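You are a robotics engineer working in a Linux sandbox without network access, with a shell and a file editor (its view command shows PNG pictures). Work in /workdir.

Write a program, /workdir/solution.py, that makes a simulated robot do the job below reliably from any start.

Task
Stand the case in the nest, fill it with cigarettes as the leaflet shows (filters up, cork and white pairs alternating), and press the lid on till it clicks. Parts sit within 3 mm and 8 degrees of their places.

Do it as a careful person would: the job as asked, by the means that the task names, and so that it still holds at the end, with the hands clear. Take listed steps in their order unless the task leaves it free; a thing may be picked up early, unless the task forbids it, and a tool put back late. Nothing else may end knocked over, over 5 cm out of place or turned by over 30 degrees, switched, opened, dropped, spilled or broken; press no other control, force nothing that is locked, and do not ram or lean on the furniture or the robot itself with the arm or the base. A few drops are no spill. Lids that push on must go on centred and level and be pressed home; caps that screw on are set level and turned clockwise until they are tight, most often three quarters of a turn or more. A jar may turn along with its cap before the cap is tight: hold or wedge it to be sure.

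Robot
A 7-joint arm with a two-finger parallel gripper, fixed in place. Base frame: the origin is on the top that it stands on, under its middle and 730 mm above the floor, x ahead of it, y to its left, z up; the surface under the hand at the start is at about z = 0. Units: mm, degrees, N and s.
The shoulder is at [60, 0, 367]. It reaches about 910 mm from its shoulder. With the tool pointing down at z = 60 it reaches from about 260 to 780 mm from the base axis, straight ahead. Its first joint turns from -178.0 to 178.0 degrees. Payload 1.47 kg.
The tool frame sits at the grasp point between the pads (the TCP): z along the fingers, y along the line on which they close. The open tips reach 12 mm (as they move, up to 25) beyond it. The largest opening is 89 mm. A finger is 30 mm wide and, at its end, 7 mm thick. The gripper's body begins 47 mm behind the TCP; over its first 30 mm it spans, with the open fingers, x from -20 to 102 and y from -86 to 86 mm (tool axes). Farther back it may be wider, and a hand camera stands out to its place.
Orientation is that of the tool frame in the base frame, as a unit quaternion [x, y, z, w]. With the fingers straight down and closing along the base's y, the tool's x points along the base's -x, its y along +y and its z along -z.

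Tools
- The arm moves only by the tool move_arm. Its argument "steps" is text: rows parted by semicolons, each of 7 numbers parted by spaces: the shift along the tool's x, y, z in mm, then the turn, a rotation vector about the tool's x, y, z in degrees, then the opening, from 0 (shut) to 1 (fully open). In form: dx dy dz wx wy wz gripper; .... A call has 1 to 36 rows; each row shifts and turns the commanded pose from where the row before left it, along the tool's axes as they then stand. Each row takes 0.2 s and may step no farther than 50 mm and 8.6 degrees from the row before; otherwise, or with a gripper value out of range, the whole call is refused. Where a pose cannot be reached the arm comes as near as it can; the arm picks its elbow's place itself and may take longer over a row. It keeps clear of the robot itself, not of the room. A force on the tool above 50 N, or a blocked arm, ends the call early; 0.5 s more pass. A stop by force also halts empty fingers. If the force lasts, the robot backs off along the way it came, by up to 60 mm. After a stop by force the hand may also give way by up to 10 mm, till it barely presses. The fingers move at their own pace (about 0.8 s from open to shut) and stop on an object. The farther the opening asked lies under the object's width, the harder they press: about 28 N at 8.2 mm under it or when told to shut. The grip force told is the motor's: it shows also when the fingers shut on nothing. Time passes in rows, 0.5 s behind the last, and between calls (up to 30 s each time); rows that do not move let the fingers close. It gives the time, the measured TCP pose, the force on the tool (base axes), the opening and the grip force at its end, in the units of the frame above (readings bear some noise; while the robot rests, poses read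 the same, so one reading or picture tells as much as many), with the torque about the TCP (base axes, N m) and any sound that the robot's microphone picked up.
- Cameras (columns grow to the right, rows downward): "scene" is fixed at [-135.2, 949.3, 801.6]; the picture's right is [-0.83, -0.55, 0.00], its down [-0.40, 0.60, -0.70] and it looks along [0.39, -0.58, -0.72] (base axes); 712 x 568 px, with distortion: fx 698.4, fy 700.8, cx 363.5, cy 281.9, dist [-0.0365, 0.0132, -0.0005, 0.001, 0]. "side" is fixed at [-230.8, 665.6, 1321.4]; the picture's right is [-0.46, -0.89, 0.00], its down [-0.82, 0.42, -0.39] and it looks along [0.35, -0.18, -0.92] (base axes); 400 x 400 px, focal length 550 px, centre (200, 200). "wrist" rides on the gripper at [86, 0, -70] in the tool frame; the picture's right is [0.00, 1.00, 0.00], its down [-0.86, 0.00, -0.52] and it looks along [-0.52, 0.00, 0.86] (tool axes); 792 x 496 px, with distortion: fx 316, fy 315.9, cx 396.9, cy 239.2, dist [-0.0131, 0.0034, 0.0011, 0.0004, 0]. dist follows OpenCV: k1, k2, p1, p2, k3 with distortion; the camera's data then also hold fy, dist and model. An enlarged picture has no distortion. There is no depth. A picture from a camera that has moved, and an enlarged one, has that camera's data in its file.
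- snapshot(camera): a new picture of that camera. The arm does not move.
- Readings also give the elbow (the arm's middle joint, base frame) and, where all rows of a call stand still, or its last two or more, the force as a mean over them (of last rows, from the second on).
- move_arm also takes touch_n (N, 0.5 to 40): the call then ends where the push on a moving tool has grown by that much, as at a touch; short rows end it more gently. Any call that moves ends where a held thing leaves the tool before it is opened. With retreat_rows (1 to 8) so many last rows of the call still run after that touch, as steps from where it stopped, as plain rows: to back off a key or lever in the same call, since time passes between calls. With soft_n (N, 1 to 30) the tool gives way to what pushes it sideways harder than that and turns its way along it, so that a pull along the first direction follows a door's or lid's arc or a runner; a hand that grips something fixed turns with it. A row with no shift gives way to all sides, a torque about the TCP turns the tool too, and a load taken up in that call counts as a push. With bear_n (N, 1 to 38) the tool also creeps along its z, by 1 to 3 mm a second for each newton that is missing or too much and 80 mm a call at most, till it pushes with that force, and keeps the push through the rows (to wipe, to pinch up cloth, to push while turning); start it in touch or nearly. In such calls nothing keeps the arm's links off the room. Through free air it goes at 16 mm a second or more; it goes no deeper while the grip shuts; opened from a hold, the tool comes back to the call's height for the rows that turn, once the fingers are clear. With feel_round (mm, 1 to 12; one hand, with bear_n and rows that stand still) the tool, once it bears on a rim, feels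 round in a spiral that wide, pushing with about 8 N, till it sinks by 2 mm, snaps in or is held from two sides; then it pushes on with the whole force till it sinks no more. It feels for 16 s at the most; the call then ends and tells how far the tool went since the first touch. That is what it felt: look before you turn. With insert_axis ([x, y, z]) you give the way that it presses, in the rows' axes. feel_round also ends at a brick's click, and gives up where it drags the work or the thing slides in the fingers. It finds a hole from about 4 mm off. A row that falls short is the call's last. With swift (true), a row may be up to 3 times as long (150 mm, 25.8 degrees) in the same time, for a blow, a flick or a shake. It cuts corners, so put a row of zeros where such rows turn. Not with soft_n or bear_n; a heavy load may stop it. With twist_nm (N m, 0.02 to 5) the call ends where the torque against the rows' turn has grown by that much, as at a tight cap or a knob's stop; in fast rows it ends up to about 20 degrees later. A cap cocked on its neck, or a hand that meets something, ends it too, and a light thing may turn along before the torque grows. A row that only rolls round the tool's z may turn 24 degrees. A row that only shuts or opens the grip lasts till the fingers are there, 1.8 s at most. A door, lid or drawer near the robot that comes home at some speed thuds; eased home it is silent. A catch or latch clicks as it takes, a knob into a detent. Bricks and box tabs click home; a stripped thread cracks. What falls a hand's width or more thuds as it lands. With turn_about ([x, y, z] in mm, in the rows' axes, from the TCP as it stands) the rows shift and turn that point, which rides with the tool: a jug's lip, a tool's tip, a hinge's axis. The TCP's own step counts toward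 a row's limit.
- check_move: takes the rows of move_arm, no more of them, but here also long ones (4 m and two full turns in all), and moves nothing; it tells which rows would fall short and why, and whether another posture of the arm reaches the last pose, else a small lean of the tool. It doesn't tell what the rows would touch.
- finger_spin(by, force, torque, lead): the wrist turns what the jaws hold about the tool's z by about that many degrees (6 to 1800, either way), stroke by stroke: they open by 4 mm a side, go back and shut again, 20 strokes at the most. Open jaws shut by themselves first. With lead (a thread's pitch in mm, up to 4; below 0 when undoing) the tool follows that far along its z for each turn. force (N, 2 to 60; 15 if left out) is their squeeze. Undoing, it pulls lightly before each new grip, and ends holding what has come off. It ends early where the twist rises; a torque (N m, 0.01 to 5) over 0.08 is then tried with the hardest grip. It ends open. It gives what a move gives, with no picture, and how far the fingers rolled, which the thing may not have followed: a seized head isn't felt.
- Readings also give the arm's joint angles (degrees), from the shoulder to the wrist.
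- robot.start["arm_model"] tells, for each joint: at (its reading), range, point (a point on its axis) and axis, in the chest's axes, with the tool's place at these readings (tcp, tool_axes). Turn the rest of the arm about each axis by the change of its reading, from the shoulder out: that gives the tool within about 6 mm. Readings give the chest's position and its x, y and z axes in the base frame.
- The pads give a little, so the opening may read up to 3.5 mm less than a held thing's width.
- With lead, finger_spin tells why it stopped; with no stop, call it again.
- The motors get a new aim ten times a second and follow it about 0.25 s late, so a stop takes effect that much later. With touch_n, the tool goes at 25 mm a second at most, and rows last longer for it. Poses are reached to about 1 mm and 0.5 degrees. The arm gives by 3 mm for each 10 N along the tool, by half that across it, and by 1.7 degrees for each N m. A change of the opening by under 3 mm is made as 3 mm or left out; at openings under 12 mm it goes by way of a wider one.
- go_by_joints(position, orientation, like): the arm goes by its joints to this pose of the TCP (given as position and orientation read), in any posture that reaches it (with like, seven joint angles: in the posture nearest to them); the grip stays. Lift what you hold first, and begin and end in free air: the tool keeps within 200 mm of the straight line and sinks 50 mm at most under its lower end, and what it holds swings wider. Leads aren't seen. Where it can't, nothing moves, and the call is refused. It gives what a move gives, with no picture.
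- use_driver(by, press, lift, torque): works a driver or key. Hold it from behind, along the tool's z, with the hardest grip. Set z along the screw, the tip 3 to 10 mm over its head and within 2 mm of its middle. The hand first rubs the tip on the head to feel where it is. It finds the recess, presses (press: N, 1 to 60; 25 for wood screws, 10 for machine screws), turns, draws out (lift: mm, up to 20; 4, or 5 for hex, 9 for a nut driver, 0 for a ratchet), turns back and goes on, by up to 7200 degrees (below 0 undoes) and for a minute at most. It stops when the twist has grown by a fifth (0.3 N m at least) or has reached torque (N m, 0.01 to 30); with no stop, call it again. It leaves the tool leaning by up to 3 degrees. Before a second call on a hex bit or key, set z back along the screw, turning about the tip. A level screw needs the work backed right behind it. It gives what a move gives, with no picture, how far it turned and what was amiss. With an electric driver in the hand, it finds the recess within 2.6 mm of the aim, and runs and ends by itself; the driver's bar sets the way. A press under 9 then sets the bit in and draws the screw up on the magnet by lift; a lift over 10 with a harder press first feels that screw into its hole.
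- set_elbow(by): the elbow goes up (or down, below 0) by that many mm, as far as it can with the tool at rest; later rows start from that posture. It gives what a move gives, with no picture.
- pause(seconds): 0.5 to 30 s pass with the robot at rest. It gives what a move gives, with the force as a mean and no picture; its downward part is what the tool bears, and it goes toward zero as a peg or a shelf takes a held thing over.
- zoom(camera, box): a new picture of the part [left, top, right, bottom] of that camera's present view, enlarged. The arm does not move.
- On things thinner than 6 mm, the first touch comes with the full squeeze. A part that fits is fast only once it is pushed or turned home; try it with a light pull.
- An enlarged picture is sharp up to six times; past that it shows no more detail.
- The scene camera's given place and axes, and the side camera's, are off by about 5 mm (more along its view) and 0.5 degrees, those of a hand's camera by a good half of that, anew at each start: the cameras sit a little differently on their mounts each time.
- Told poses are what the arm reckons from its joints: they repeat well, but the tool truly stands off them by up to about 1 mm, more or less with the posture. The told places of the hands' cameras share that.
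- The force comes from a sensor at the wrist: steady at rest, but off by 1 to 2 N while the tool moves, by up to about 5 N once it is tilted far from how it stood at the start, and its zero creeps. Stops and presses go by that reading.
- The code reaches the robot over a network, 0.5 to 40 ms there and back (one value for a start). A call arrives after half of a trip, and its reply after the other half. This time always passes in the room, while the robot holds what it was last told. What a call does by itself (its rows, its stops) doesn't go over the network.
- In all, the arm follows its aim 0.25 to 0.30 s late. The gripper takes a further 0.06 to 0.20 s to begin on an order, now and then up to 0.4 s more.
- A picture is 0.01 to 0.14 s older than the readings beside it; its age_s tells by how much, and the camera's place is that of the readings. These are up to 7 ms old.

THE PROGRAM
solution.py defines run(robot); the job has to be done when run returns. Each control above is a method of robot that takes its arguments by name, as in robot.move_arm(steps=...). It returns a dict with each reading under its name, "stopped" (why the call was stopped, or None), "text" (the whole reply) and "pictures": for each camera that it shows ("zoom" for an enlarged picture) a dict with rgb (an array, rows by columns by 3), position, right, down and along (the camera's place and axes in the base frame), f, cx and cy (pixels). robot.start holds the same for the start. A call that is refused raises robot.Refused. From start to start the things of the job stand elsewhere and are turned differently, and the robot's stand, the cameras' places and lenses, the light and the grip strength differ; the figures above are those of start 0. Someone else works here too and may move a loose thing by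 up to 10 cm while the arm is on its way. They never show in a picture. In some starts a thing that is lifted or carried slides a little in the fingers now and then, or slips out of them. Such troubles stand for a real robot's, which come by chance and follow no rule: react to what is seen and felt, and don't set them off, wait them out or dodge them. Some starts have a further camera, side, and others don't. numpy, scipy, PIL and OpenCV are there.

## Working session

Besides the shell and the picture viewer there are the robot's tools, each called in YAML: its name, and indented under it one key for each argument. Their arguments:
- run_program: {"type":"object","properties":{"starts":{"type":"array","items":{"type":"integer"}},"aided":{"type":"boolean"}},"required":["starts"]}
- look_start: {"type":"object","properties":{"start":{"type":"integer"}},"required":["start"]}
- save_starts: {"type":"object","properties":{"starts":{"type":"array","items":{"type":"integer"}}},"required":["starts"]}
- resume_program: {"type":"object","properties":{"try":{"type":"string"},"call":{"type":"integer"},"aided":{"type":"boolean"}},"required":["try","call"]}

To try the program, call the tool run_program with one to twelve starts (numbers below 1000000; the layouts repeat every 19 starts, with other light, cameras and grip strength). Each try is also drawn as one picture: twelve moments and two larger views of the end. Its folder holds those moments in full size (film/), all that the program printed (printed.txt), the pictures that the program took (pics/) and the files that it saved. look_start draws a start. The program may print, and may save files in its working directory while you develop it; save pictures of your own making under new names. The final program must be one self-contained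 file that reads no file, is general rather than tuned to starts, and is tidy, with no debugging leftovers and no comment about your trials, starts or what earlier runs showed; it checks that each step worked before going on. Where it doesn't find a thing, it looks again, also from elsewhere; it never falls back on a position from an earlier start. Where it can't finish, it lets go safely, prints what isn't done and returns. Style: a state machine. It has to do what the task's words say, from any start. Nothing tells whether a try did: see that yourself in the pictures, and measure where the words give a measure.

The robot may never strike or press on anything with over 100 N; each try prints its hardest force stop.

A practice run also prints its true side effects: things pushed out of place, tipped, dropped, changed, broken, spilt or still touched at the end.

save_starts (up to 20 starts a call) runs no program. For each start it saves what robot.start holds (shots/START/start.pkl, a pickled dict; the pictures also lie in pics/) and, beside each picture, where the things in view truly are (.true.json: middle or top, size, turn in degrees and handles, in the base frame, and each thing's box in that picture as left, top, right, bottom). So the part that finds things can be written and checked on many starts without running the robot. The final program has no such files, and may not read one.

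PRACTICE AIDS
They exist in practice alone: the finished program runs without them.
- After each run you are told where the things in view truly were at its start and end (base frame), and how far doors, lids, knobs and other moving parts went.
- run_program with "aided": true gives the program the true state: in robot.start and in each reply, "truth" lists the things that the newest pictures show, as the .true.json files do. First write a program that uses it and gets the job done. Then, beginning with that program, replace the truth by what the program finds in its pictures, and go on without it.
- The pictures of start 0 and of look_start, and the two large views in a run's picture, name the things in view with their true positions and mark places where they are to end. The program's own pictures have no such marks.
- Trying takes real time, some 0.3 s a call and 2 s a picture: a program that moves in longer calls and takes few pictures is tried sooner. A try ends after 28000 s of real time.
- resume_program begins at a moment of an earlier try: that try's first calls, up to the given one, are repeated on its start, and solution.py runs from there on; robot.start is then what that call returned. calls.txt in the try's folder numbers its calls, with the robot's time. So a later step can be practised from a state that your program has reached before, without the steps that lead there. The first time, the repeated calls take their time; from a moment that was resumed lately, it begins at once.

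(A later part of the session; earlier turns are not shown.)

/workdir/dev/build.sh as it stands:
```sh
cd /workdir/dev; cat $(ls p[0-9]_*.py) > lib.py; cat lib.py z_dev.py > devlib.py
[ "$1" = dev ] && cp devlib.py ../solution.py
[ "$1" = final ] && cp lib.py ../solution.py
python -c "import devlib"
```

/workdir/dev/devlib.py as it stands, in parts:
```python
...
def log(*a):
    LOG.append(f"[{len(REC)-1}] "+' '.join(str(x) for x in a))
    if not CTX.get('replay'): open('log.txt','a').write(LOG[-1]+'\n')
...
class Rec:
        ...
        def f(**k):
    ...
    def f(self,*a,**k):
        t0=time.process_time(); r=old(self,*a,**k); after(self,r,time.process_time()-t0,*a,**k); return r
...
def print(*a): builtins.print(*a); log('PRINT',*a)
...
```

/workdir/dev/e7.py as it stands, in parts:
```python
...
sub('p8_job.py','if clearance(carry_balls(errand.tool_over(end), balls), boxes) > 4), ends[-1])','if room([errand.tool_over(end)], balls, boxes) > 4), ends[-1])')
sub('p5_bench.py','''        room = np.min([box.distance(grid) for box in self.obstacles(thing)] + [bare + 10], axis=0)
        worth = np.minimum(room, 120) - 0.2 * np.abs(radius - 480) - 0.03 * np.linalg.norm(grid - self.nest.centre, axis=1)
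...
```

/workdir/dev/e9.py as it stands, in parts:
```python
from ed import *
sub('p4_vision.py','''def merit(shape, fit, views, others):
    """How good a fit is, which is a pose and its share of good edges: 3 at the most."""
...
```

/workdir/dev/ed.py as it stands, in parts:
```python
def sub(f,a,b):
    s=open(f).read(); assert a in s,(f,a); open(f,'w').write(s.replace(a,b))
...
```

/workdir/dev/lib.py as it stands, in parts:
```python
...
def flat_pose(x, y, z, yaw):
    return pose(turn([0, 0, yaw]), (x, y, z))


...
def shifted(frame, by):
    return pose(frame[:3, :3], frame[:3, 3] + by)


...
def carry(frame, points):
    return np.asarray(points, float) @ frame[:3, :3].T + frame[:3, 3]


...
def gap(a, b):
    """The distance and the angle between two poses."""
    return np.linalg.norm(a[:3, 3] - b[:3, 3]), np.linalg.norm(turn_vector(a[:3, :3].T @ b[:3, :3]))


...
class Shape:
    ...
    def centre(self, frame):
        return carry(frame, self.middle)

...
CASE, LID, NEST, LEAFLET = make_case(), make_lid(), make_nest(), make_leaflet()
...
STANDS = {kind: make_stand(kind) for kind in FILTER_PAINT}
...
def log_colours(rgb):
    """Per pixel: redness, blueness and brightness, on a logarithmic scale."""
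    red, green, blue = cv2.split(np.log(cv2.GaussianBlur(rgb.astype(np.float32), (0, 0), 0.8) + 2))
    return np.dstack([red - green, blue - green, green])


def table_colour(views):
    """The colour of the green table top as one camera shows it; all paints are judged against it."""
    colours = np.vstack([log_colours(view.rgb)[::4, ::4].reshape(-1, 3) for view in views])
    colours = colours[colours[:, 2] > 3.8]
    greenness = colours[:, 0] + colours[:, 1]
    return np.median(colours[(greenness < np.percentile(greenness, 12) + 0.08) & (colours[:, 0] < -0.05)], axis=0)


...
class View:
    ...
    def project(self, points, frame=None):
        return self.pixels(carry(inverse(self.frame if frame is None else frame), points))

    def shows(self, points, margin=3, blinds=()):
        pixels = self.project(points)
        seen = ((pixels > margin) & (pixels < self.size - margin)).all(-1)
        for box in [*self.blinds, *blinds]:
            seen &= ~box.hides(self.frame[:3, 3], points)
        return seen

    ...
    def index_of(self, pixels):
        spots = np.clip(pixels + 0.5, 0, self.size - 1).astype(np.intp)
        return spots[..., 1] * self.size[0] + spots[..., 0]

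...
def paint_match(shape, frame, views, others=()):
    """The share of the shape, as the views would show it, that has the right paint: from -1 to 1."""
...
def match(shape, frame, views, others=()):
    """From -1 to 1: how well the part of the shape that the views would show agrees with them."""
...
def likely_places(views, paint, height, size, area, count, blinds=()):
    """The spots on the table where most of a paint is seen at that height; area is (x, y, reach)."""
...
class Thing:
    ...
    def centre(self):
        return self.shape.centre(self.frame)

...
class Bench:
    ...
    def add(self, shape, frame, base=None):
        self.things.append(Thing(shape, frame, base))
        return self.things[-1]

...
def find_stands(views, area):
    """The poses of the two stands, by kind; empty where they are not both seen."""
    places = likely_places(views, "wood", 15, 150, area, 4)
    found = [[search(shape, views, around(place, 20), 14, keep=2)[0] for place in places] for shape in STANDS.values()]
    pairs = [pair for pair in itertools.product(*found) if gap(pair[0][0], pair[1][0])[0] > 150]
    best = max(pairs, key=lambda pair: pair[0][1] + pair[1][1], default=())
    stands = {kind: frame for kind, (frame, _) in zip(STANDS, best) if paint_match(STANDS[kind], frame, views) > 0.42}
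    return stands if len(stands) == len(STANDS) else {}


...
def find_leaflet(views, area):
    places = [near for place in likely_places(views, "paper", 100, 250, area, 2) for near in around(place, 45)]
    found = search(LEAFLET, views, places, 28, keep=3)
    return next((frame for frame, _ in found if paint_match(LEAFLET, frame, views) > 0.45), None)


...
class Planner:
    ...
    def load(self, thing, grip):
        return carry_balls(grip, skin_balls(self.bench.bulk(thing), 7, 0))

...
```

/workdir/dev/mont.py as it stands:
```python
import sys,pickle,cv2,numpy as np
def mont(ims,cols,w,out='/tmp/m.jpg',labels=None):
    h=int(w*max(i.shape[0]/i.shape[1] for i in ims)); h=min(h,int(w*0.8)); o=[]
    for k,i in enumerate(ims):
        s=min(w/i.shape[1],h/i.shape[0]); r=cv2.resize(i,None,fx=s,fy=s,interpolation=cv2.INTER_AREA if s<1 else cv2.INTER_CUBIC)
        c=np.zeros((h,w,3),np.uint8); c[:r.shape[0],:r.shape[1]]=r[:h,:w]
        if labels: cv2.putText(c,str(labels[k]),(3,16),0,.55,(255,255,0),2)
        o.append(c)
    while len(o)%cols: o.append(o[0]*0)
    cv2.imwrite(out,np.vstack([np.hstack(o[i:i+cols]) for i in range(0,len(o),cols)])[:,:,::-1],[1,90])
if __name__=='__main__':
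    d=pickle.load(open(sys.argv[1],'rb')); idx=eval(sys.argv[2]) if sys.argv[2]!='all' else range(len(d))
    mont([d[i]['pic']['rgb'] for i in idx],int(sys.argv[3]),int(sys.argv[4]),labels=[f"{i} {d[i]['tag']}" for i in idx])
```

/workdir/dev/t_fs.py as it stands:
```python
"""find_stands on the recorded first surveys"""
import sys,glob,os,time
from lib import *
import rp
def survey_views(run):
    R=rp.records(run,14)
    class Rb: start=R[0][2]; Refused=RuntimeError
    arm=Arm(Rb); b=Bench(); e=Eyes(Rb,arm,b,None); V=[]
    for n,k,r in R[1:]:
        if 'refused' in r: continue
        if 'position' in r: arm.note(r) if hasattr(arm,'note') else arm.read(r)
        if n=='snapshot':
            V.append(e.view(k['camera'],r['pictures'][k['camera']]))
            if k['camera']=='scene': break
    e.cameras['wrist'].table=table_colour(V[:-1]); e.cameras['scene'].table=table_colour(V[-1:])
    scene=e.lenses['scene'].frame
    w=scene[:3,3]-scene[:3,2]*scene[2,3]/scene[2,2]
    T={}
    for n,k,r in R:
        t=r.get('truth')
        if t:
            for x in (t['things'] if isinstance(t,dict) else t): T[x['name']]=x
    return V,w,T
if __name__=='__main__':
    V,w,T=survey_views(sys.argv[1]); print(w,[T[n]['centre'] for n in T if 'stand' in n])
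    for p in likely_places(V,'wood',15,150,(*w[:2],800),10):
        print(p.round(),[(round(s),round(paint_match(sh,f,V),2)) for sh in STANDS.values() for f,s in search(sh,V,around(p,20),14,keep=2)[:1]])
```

```bash
cd /workdir/dev && cat > t_col.py <<'E'
from t_fs import *
import pickle
runs=sorted(os.path.basename(os.path.dirname(p)) for p in glob.glob('/workdir/runs/*/rec.pkl'))
seen=set(); out=[]
for run in runs[::-1]:
    s=run.split('start')[1]
    if s in seen or run<'012': continue
    seen.add(s); out.append(run)
part=int(sys.argv[1]); res=[]
def tf(sh,t):
    g=flat_pose(*t['centre'][:2],0,t['yaw']); return shifted(g,(np.array(t['centre'])-sh.centre(g))*(1,1,0))
for run in out[part::2]:
    try: V,w,T=survey_views(run)
    except Exception as e: continue
    if len(V)!=4 or 'cork tip stand' not in T or 'packing nest' not in T: continue
    row={'run':run}
    for cam,vs in(('w',V[:3]),('s',V[3:])):
        row[cam+'table']=vs[0].camera.table
        for name,sh,t,paint in(('wood',STANDS['cork'],T['cork tip stand'],'wood'),('grey',NEST,T['packing nest'],'grey')):
            P=np.array(sh.patches[paint]); P=P[P[:,5]>0]; pts=carry(tf(sh,t),P[:,:3]); C=[]
            for v in vs:
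                c=(log_colours(v.rgb)-v.camera.table-(0.2,0.13,0)).reshape(-1,3)
                C.append(c[v.index_of(v.project(pts[v.shows(pts)]))])
            C=np.vstack(C); row[cam+name]=np.median(C,0) if len(C)>20 else np.full(3,np.nan)
    res.append(row)
pickle.dump(res,open(f'/tmp/col{part}.pkl','wb'))
E
export OMP_NUM_THREADS=1 OPENBLAS_NUM_THREADS=1; (python t_col.py 0 & python t_col.py 1; wait); python - <<'E'
import pickle,numpy as np
np.set_printoptions(precision=3,suppress=True,linewidth=200)
R=pickle.load(open('/tmp/col0.pkl','rb'))+pickle.load(open('/tmp/col1.pkl','rb')); print(len(R))
for k in R[0]:
    if k=='run': continue
    A=np.array([r[k] for r in R]); A=np.c_[A,A[:,0]+0.42*A[:,1]]
    print(k,'min',np.nanmin(A,0),'p5',np.nanpercentile(A,5,0),'med',np.nanmedian(A,0),'p95',np.nanpercentile(A,95,0),'max',np.nanmax(A,0))
for c in 'ws':
  for r in sorted(R,key=lambda r:np.nan_to_num(r[c+'wood'][0]+0.42*r[c+'wood'][1],nan=9))[:5]: print(c,r['run'],r[c+'table'],r[c+'wood'],r[c+'grey'])
E
```

```text
88
wtable min [-0.27  -0.251  4.609 -0.309] p5 [-0.248 -0.192  4.681 -0.293] med [-0.202 -0.14   4.812 -0.259] p95 [-0.13  -0.073  4.956 -0.21 ] max [-0.077 -0.038  5.128 -0.169]
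wwood min [ 0.146 -0.301  0.061  0.02 ] p5 [ 0.153 -0.296  0.09   0.035] med [ 0.162 -0.283  0.155  0.044] p95 [ 0.177 -0.268  0.21   0.057] max [ 0.179 -0.263  0.248  0.061]
wgrey min [-0.034 -0.061 -0.157 -0.027] p5 [-0.03   0.032 -0.105 -0.016] med [-0.024  0.041  0.017 -0.007] p95 [-0.015  0.046  0.111  0.004] max [-0.002  0.052  0.202  0.008]
stable min [-0.303 -0.227  4.53  -0.342] p5 [-0.273 -0.2    4.62  -0.321] med [-0.213 -0.15   4.744 -0.277] p95 [-0.159 -0.084  4.97  -0.239] max [-0.109 -0.029  5.034 -0.191]
swood min [ 0.128 -0.323  0.019  0.015] p5 [ 0.166 -0.314  0.054  0.04 ] med [ 0.182 -0.299  0.214  0.058] p95 [ 0.197 -0.285  0.279  0.07 ] max [ 0.21  -0.268  0.31   0.075]
sgrey min [-0.047 -0.042 -0.45  -0.032] p5 [-0.03   0.041 -0.169 -0.014] med [-0.016  0.058 -0.023  0.008] p95 [-0.008  0.065  0.085  0.017] max [0.016 0.068 0.438 0.027]
w 016_start22 [-0.179 -0.099  4.958] [ 0.146 -0.301  0.079] [-0.002 -0.061  0.202]
w 022_start57 [-0.141 -0.161  4.816] [ 0.152 -0.294  0.108] [-0.034  0.039  0.077]
w 021_start53 [-0.213 -0.136  5.128] [ 0.153 -0.289  0.061] [-0.034  0.032 -0.157]
w 020_start42 [-0.221 -0.097  4.89 ] [ 0.155 -0.289  0.184] [-0.03   0.034  0.13 ]
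w 028_start110 [-0.201 -0.116  4.932] [ 0.158 -0.293  0.088] [-0.03   0.035 -0.114]
s 032_start30117 [-0.109 -0.198  4.912] [ 0.128 -0.268  0.187] [-0.047  0.035 -0.113]
s 031_start25007 [-0.141 -0.173  4.834] [ 0.156 -0.302  0.019] [-0.033  0.043 -0.181]
s 028_start110 [-0.221 -0.141  4.718] [ 0.168 -0.315  0.133] [-0.035  0.046 -0.078]
s 028_start112 [-0.188 -0.183  5.021] [ 0.166 -0.304  0.209] [-0.03   0.045 -0.063]
s 032_start32345 [-0.198 -0.111  4.993] [ 0.153 -0.272  0.25 ] [-0.03   0.032  0.076]
```

```bash
cd /workdir/dev && cat > t_tc.py <<'E'
from t_fs import *
np.set_printoptions(precision=3,suppress=True,linewidth=200)
from mont import mont
ims=[]
for run in sys.argv[1:]:
    V,w,T=survey_views(run)
    for vs in (V[:3],V[3:]):
        c=np.vstack([log_colours(v.rgb)[::4,::4].reshape(-1,3) for v in vs]); c=c[c[:,2]>3.8]; g=c[:,0]+c[:,1]
        G=c[g<np.percentile(g,12)+0.08]
        print(run,table_colour(vs),np.median(G[G[:,0]<np.percentile(G[:,0],25)+0.08],0),np.percentile(G[:,0],[5,25,50,75,95]),np.percentile(G[:,1],[5,25,50,75,95]),len(G)/len(c))
    c=log_colours(V[3].rgb)-V[3].camera.table
    ims+=[V[3].rgb]+[cv2.applyColorMap(np.uint8(np.clip(128+c[...,k]*1000,0,255)),cv2.COLORMAP_JET)[...,::-1].copy() for k in(0,1)]
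mont(ims,3,480)
E
python t_tc.py 032_start30117 031_start25007 032_start30001
```

```text
032_start30117 [-0.146 -0.194  4.749] [-0.146 -0.194  4.75 ] [-0.187 -0.163 -0.146 -0.13  -0.109] [-0.227 -0.206 -0.195 -0.183 -0.167] 0.3255660815037639
032_start30117 [-0.109 -0.198  4.912] [-0.109 -0.198  4.912] [-0.154 -0.128 -0.109 -0.095 -0.079] [-0.227 -0.208 -0.199 -0.186 -0.165] 0.3661954416189259
031_start25007 [-0.106 -0.221  4.791] [-0.106 -0.221  4.791] [-0.137 -0.119 -0.105 -0.09  -0.067] [-0.245 -0.23  -0.221 -0.212 -0.197] 0.3650815095019364
031_start25007 [-0.141 -0.173  4.834] [-0.141 -0.173  4.835] [-0.179 -0.157 -0.139 -0.126 -0.097] [-0.213 -0.189 -0.174 -0.161 -0.144] 0.3528790503147311
032_start30001 [-0.242 -0.11   4.809] [-0.242 -0.11   4.81 ] [-0.28  -0.257 -0.242 -0.226 -0.204] [-0.14  -0.122 -0.111 -0.098 -0.081] 0.2909715184608171
032_start30001 [-0.256 -0.115  4.842] [-0.256 -0.115  4.842] [-0.296 -0.271 -0.256 -0.242 -0.222] [-0.136 -0.123 -0.115 -0.106 -0.091] 0.3499879119993553
```

View /tmp/m.jpg

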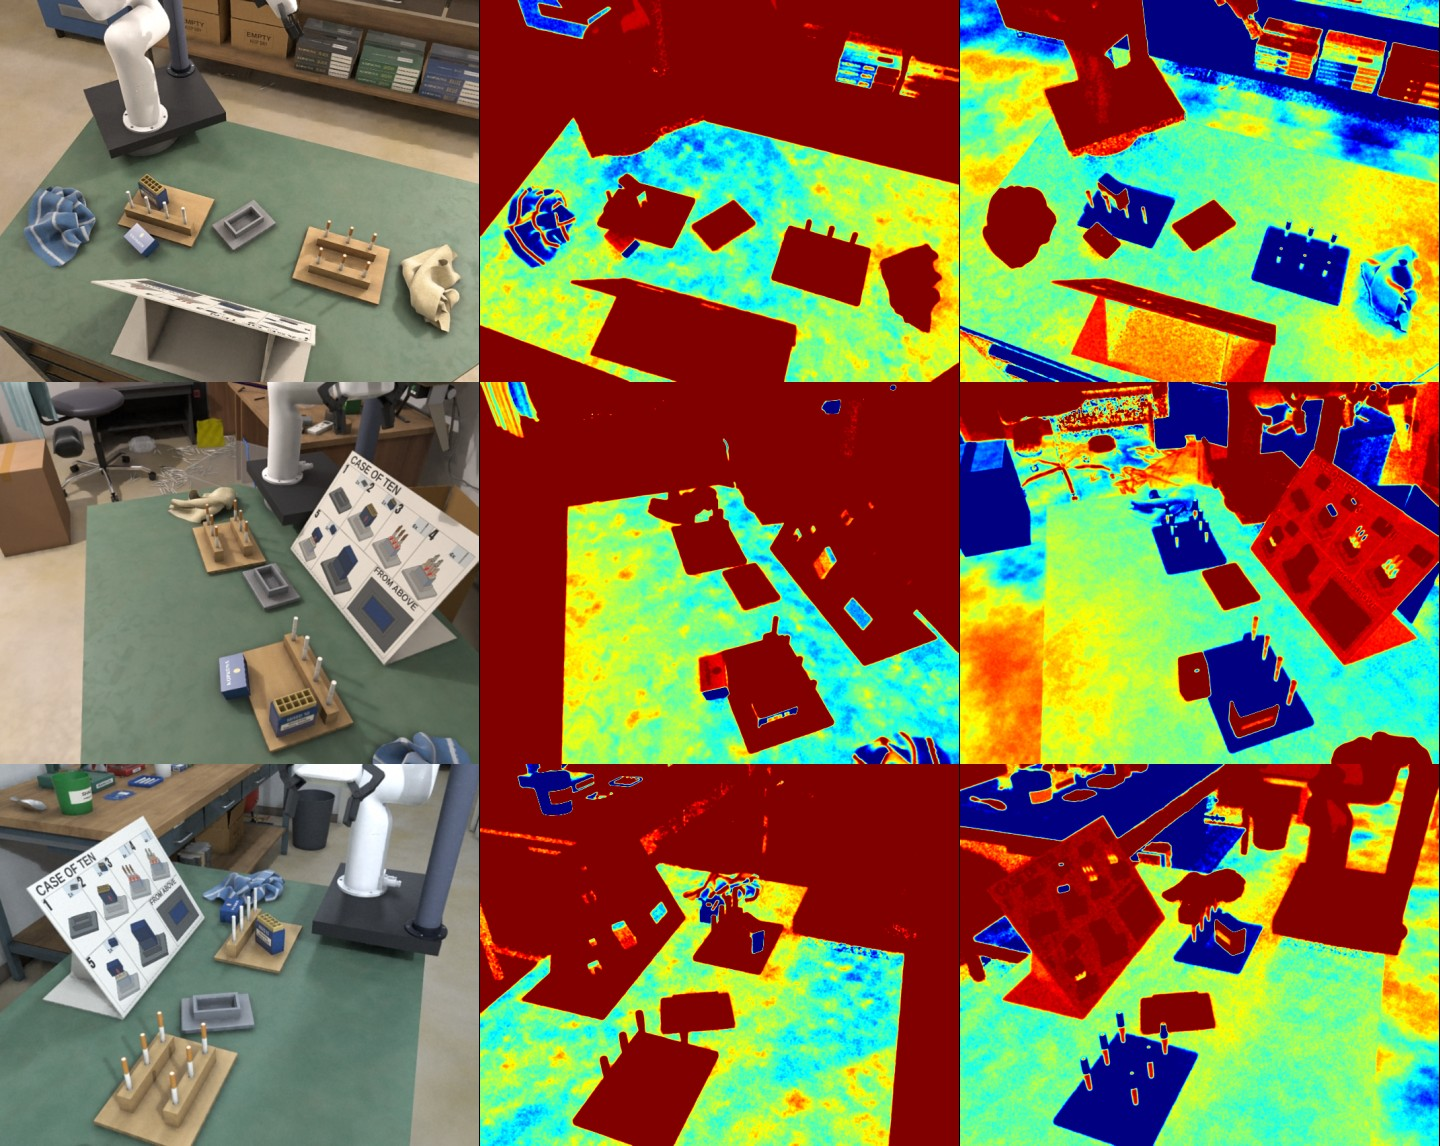

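```bash
cd /workdir/dev && cat ed.py && python - <<'E'
from ed import *
sub('p5_bench.py','''places = likely_places(views, "wood", 15, 150, area, 4)
    found''','''places = likely_places(views, "wood", 15, 150, area, 6)
    found''')
sub('p5_bench.py','if gap(pair[0][0], pair[1][0])[0] > 150]','if 150 < gap(pair[0][0], pair[1][0])[0] < 750]')
sub('p5_bench.py','frame, views) > 0.42}','frame, views) > 0.27}')
sub('p4_vision.py','''    return np.median(colours[(greenness < np.percentile(greenness, 12) + 0.08) & (colours[:, 0] < -0.05)], axis=0)
''','''    green = colours[greenness < np.percentile(greenness, 12) + 0.08]
    return np.median(green[green[:, 0] < np.percentile(green[:, 0], 25) + 0.1], axis=0)
''')
E
cp lib.py lib_old.py; sh build.sh none; cat > t_fs4.py <<'E'
from t_fs import *
import lib_old
runs=sorted(os.path.basename(os.path.dirname(p)) for p in glob.glob('/workdir/runs/*/rec.pkl'))
seen=set(); out=[]
for run in runs[::-1]:
    s=run.split('start')[1]
    if s in seen or run<'012': continue
    seen.add(s); out.append(run)
part=int(sys.argv[1])
for run in out[part::2]:
    try: V,w,T=survey_views(run)
    except Exception as e: print(run,'ERR',e); continue
    if len(V)!=4 or 'white tip stand' not in T or 'cork tip stand' not in T: continue
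    d=max(np.abs(table_colour(vs)-lib_old.table_colour(vs)).max() for vs in(V[:3],V[3:]))
    t0=time.time(); st=find_stands(V,(*w[:2],800)); t1=time.time()-t0
    if not st: print(run,'NONE'); continue
    mid=np.mean([f[:2,3] for f in st.values()],0); lf=find_leaflet(V,(*mid,450))
    print(run,f'{d:.3f}',*[f"{np.linalg.norm(STANDS[k].centre(f)-T[k+' tip stand']['centre']):.0f}" for k,f in st.items()],'NOLEAF' if lf is None else f"{paint_match(LEAFLET,lf,V):.2f} "+(f"{np.linalg.norm((LEAFLET.centre(lf)-T['case leaflet']['centre'])[:2]):.0f}" if 'case leaflet' in T else '0'),f'{t1:.0f}s',flush=True)
E
export OMP_NUM_THREADS=1 OPENBLAS_NUM_THREADS=1; (python t_fs4.py 0 > /tmp/s1.txt 2>&1 & python t_fs4.py 1 > /tmp/s2.txt 2>&1; wait); cat /tmp/s?.txt | wc -l; grep -h "NO\|ERR" /tmp/s?.txt; for k in 2 3 4 6; do echo col $k; sort -k$k -n -r /tmp/s?.txt | head -3; done; echo; sort -k5 -n /tmp/s?.txt | head -4
```

```text
def sub(f,a,b):
    s=open(f).read(); assert a in s,(f,a); open(f,'w').write(s.replace(a,b))
def cut(f,a,b,new):
    s=open(f).read(); i=s.index(a); j=s.index(b,i) if b else len(s); open(f,'w').write(s[:i]+new+s[j:])
86
col 2
031_start20103 0.007 1 1 0.62 7 9s
032_start38901 0.001 5 3 0.60 4 10s
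032_start37890 0.001 6 2 0.70 2 10s
col 3
026_start102 0.000 15 4 0.64 4 9s
032_start33456 0.000 13 4 0.70 8 10s
016_start29 0.001 12 6 0.70 6 9s
col 4
031_start23456 0.000 5 9 0.65 7 10s
031_start22222 0.000 7 7 0.73 3 9s
028_start114 0.000 6 7 0.57 4 10s
col 6
016_start37 0.001 2 1 0.60 33 9s
023_start66 0.001 4 6 0.72 12 9s
021_start53 0.000 3 6 0.66 11 9s

028_start114 0.000 6 7 0.57 4 10s
028_start112 0.000 3 5 0.58 7 10s
016_start37 0.001 2 1 0.60 33 9s
032_start38901 0.001 5 3 0.60 4 10s
```

```bash
cd /workdir/dev && sh build.sh dev && cat > t_marg.py <<'E'
import re,glob,sys,collections,numpy as np
D=collections.defaultdict(list)
for f in sorted(glob.glob('/workdir/runs/*/log.txt')):
    run=f.split('/')[3]
    if run[:3]<sys.argv[1] or run[:3]=='028': continue
    for l in open(f):
        m=re.match(r'\[(\d+)\]\s+(\S+) (\w+ ?[a-z]*) ?\[.*q(-?[\d.]+) m(-?[\d.]+) ?(?:err \[(.*?)\])?',l)
        if m:
            e=np.linalg.norm([float(x) for x in m[6].split()]) if m[6] else np.nan
            D[m[2],m[3].split()[-1] if 'cig' in m[3] else m[3].strip()].append((2*float(m[4])+float(m[5]),float(m[4]),float(m[5]),e,run[:3]+run[9:]+'_'+m[1]))
for k,v in sorted(D.items()):
    A=np.array([x[:4] for x in v]); v.sort()
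    print(k,len(v),'merit p50 %.2f'%np.median(A[:,0]),'qmin %.2f'%A[:,1].min(),'| low:',*[f'{x[0]:.2f}(q{x[1]:.2f} e{x[3]:.0f} {x[4]})' for x in v[:4]])
E
python t_marg.py 027; python -c "
print([(s,s%19) for s in [40015,41119,42000,43216,44444,45682,46801,47911,49002,50123]])"
```

```text
('calib', 'nest') 27 merit p50 2.96 qmin 0.80 | low: 2.59(q0.80 e1 03235678_28) 2.73(q0.87 e1 03122222_28) 2.83(q0.92 e1 027100_30) 2.90(q0.98 e1 03234567_30)
('confirm', 'case') 39 merit p50 2.61 qmin -0.14 | low: -0.74(q-0.14 e34 027103_110) -0.65(q0.23 e94 02797_51) 0.13(q-0.03 e19 027105_51) 0.54(q0.55 e78 027100_51)
('confirm', 'cigarette') 8 merit p50 2.64 qmin 0.43 | low: 1.48(q0.43 e10 027107_216) 2.37(q0.70 e5 027107_204) 2.60(q0.80 e0 03234567_137) 2.62(q0.84 e2 03233456_248)
('confirm', 'lid') 43 merit p50 2.83 qmin 0.37 | low: 1.53(q0.37 e26 03122222_428) 2.34(q0.77 e2 03122222_444) 2.49(q0.76 e1 03238901_331) 2.51(q0.94 e1 03124680_313)
('held(1)', 'case') 7 merit p50 2.52 qmin 0.75 | low: 2.26(q0.75 e3 027107_117) 2.36(q0.79 e3 027107_96) 2.40(q0.78 e2 027107_92) 2.52(q0.83 e1 03238901_60)
('held(1)', 'cigarette') 3 merit p50 2.14 qmin 0.84 | low: 2.08(q0.91 e2 027107_364) 2.14(q0.84 e3 027107_230) 2.28(q0.91 e3 027107_232)
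('held(1)', 'lid') 16 merit p50 2.67 qmin 0.82 | low: 2.39(q0.84 e1 027103_380) 2.44(q0.94 e1 03122222_411) 2.57(q0.83 e2 03232345_287) 2.59(q0.86 e1 03238901_320)
('held(2)', 'case') 65 merit p50 2.42 qmin 0.33 | low: 1.32(q0.33 e5 03124680_55) 1.44(q0.38 e2 027103_134) 1.63(q0.47 e2 027103_139) 1.80(q0.63 e1 03120103_581)
('held(2)', 'cigarette') 557 merit p50 2.40 qmin 0.69 | low: 1.75(q0.70 e3 03125007_258) 1.79(q0.84 e3 03125007_243) 1.86(q0.81 e1 03235678_256) 1.90(q0.70 e1 03125007_220)
('held(2)', 'lid') 88 merit p50 2.47 qmin 0.54 | low: 1.86(q0.54 e1 03121111_284) 2.14(q0.68 e1 03121111_287) 2.20(q0.71 e1 03121111_291) 2.22(q0.67 e1 03122222_649)
('heldfree', 'case') 2 merit p50 1.99 qmin 0.60 | low: 1.90(q0.60 e2 027103_134) 2.08(q0.69 e2 03124680_55)
('identify', 'case') 90 merit p50 2.44 qmin 0.18 | low: -0.52(q0.18 e69 02797_56) 0.52(q0.19 e205 03233456_58) 0.58(q0.26 e131 03233456_45) 0.95(q0.47 e93 027100_56)
('identify', 'lid') 128 merit p50 2.71 qmin 0.08 | low: -0.84(q0.08 e105 03125007_291) 0.15(q0.57 e133 0304750_286) 0.56(q0.26 e317 03233456_45) 1.07(q0.22 e23 03124680_302)
('identify', 'nest') 6 merit p50 2.81 qmin 0.44 | low: 1.33(q0.44 e27 027108_62) 2.21(q0.71 e18 027107_69) 2.66(q0.91 e1 027103_95) 2.96(q0.99 e2 027107_133)
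('idstand', 'cork stand') 35 merit p50 2.49 qmin 0.63 | low: 2.14(q0.63 e3 027107_287) 2.29(q0.78 e1 03120103_33) 2.31(q0.68 e1 03234567_35) 2.31(q0.68 e3 027107_35)
('idstand', 'white stand') 36 merit p50 2.41 qmin 0.53 | low: 1.91(q0.53 e1 027106_274) 2.01(q0.57 e1 027106_435) 2.03(q0.58 e1 027106_382) 2.04(q0.58 e2 027106_329)
('idstick', 'cigarette') 394 merit p50 2.09 qmin -0.07 | low: -0.04(q-0.00 e655 027106_426) 0.03(q0.06 e577 027106_377) 0.04(q0.05 e624 027106_373) 0.06(q0.04 e566 027106_430)
('incell', 'cigarette') 271 merit p50 2.61 qmin 0.67 | low: 2.06(q0.96 e1 03234567_154) 2.07(q0.84 e0 027104_279) 2.09(q0.67 e2 03237890_189) 2.11(q0.89 e1 027104_230)
('racked', 'cigarette') 284 merit p50 2.56 qmin 0.09 | low: 0.14(q0.13 e77 027106_269) 0.21(q0.16 e61 027105_110) 0.32(q0.26 e26 02797_167) 0.34(q0.21 e38 027104_164)
('target', 'case') 678 merit p50 2.33 qmin 0.39 | low: 1.00(q0.43 e3 027107_350) 1.07(q0.45 e4 027107_359) 1.10(q0.39 e4 027107_341) 1.43(q0.51 e1 03234567_220)
('target', 'nest') 69 merit p50 2.83 qmin 0.11 | low: -0.01(q0.11 e81 027107_58) 0.12(q0.14 e74 027108_56) 0.84(q0.32 e64 027103_76) 1.14(q0.54 e41 027106_59)
[(40015, 1), (41119, 3), (42000, 10), (43216, 10), (44444, 3), (45682, 6), (46801, 4), (47911, 12), (49002, 1), (50123, 1)]
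```

```bash
cd /workdir && sed -n 1,30p runs/032_start33456/log.txt | cut -c1-200; python -c "
for r in [1,3,9,10,11,12,13,14,18,0,2,16]:
    s=40000+r*517; s+= (r-s)%19; print(s,s%19,end='; ')"
```

```text
[7] untwist [ -5.8 -20.9   0.1 136.5  -0.1  36.3   0.4]
[18] suggest nest [520. 156.  18.] [1012.  -61.   18.] 5.5s err [4.  2.9 0. ] tilt 0
[18] suggest case [478. -66.  24.] [ 334. -205.   40.] 7.4s err [143.1 136.9 -18.3] tilt 10
[18] suggest lid [ 276. -279.   29.] [ 283. -259.   43.] [ 289. -302.   32.] 6.2s err [-202.2 -219.2    4.6] tilt 94
[24] untwist [ 18.6  17.    0.2 129.3  -0.3  33.7   0.3]
[30] calib nest [517.2 152.9  17.6] tilt 0.0 moved [0. 0. 0.] 0.0deg q0.97 m0.97 err [ 1.2 -0.1 -0.4] tilt 0
[30]   cam [-0.5 -2.1  3.1] [-2. -3. -1.]
[31]   scene nest q0.62
[35] idstand cork stand [665.7 291.2  23.1] tilt 0.1 moved [-2.5 -1.9  0.1] 0.3deg q0.70 m0.97 err [0.7 1.2 0.1] tilt 0
[39] idstand white stand [330.5 -44.4  23. ] tilt 0.2 moved [5. 1. 0.] 0.8deg q0.75 m0.90 err [1.5 1.6 0. ] tilt 0
[41] untwist [ -4.2 -34.8  -0.5 149.2  -0.3  65.6 -39.9]
[45] identify lid [ 275.1 -302.9   43.1] tilt 67.0 moved [ -0.7 -23.7  14.5] 84.2deg q0.26 m0.04 err [-202.9 -242.9   19.1] tilt 94
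[45] identify case [ 283.9 -323.7   48.7] tilt 178.4 moved [ 9.3 -9.8  0.9] 121.8deg q0.26 m0.06 err [ -51.1 -120.7    6.7] tilt 10
[50] suggest lid [480. -59.  20.] [ 270. -328.   27.] 2.1s err [ 1.7  1.  -3.5] tilt 94
[54] identify lid [479.6 -60.7  24.4] tilt 94.5 moved [-0.2 -1.7  3.9] 5.0deg q0.83 m1.02 err [ 1.6 -0.7  0.4] tilt 94
[58] identify case [480.8 -59.   48.2] tilt 89.2 moved [ 2.6  7.2 24.5] 114.2deg q0.19 m0.14 err [145.8 144.    6.2] tilt 10
[63] suggest case [ 336. -202.   41.] [ 293. -241.   45.] 2.5s err [ 1.3  0.5 -0.8] tilt 10
[67] identify case [ 335.9 -203.6   42.5] tilt 10.3 moved [-0.3 -1.1  1.3] 2.7deg q0.88 m0.64 err [ 0.9 -0.6  0.5] tilt 10
[67] choose case 2 w35/51 skew 0 lean 10/0 head -71/-7 to [517.2 152.9  13.6] 0.4s
[69] untwist [-38.9 -10.6   0.8 155.7   0.3  34.9 -52.1]
[71] confirm case [ 335.5 -204.1   42.1] tilt 10.1 moved [-0.4 -0.5 -0.3] 0.2deg q0.92 m0.79 err [ 0.5 -1.1  0.1] tilt 10
[74] grip True 34.1
[78]   target nest [517.1 153.1  17.6] tilt 0.0 moved [-0.1  0.3 -0.4] 0.2deg q0.92 m0.99 err [ 1.1  0.1 -0.4] tilt 0
[79]   scene nest q0.59
[79]   held(2) case [516.6 152.3 103.6] tilt 1.0 moved [-1.1 -0.  -4. ] 1.0deg q0.68 m0.79 err [0.6 0.3 0.6] tilt 0
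[81]   target nest [517.4 153.1  17.9] tilt 0.0 moved [ 0.2 -0.  -0.1] 0.1deg q1.00 m0.99 err [ 1.4  0.1 -0.1] tilt 0
[82]   scene nest q0.69
[82]   held(2) case [517.4 152.3 108.4] tilt 0.2 moved [-0.2 -0.3 -0.5] 0.4deg q0.70 m0.78 err [0.4 0.3 0.4] tilt 1
[85]   target nest [517.3 153.   17.9] tilt 0.0 moved [-0.1 -0.1 -0.1] 0.0deg q0.95 m0.98 err [ 1.3 -0.  -0.1] tilt 0
[86]   scene nest q0.70
40528 1; 41556 3; 44659 9; 45173 10; 45687 11; 46220 12; 46734 13; 47248 14; 49323 18; 40014 0; 41042 2; 48276 16; 
```

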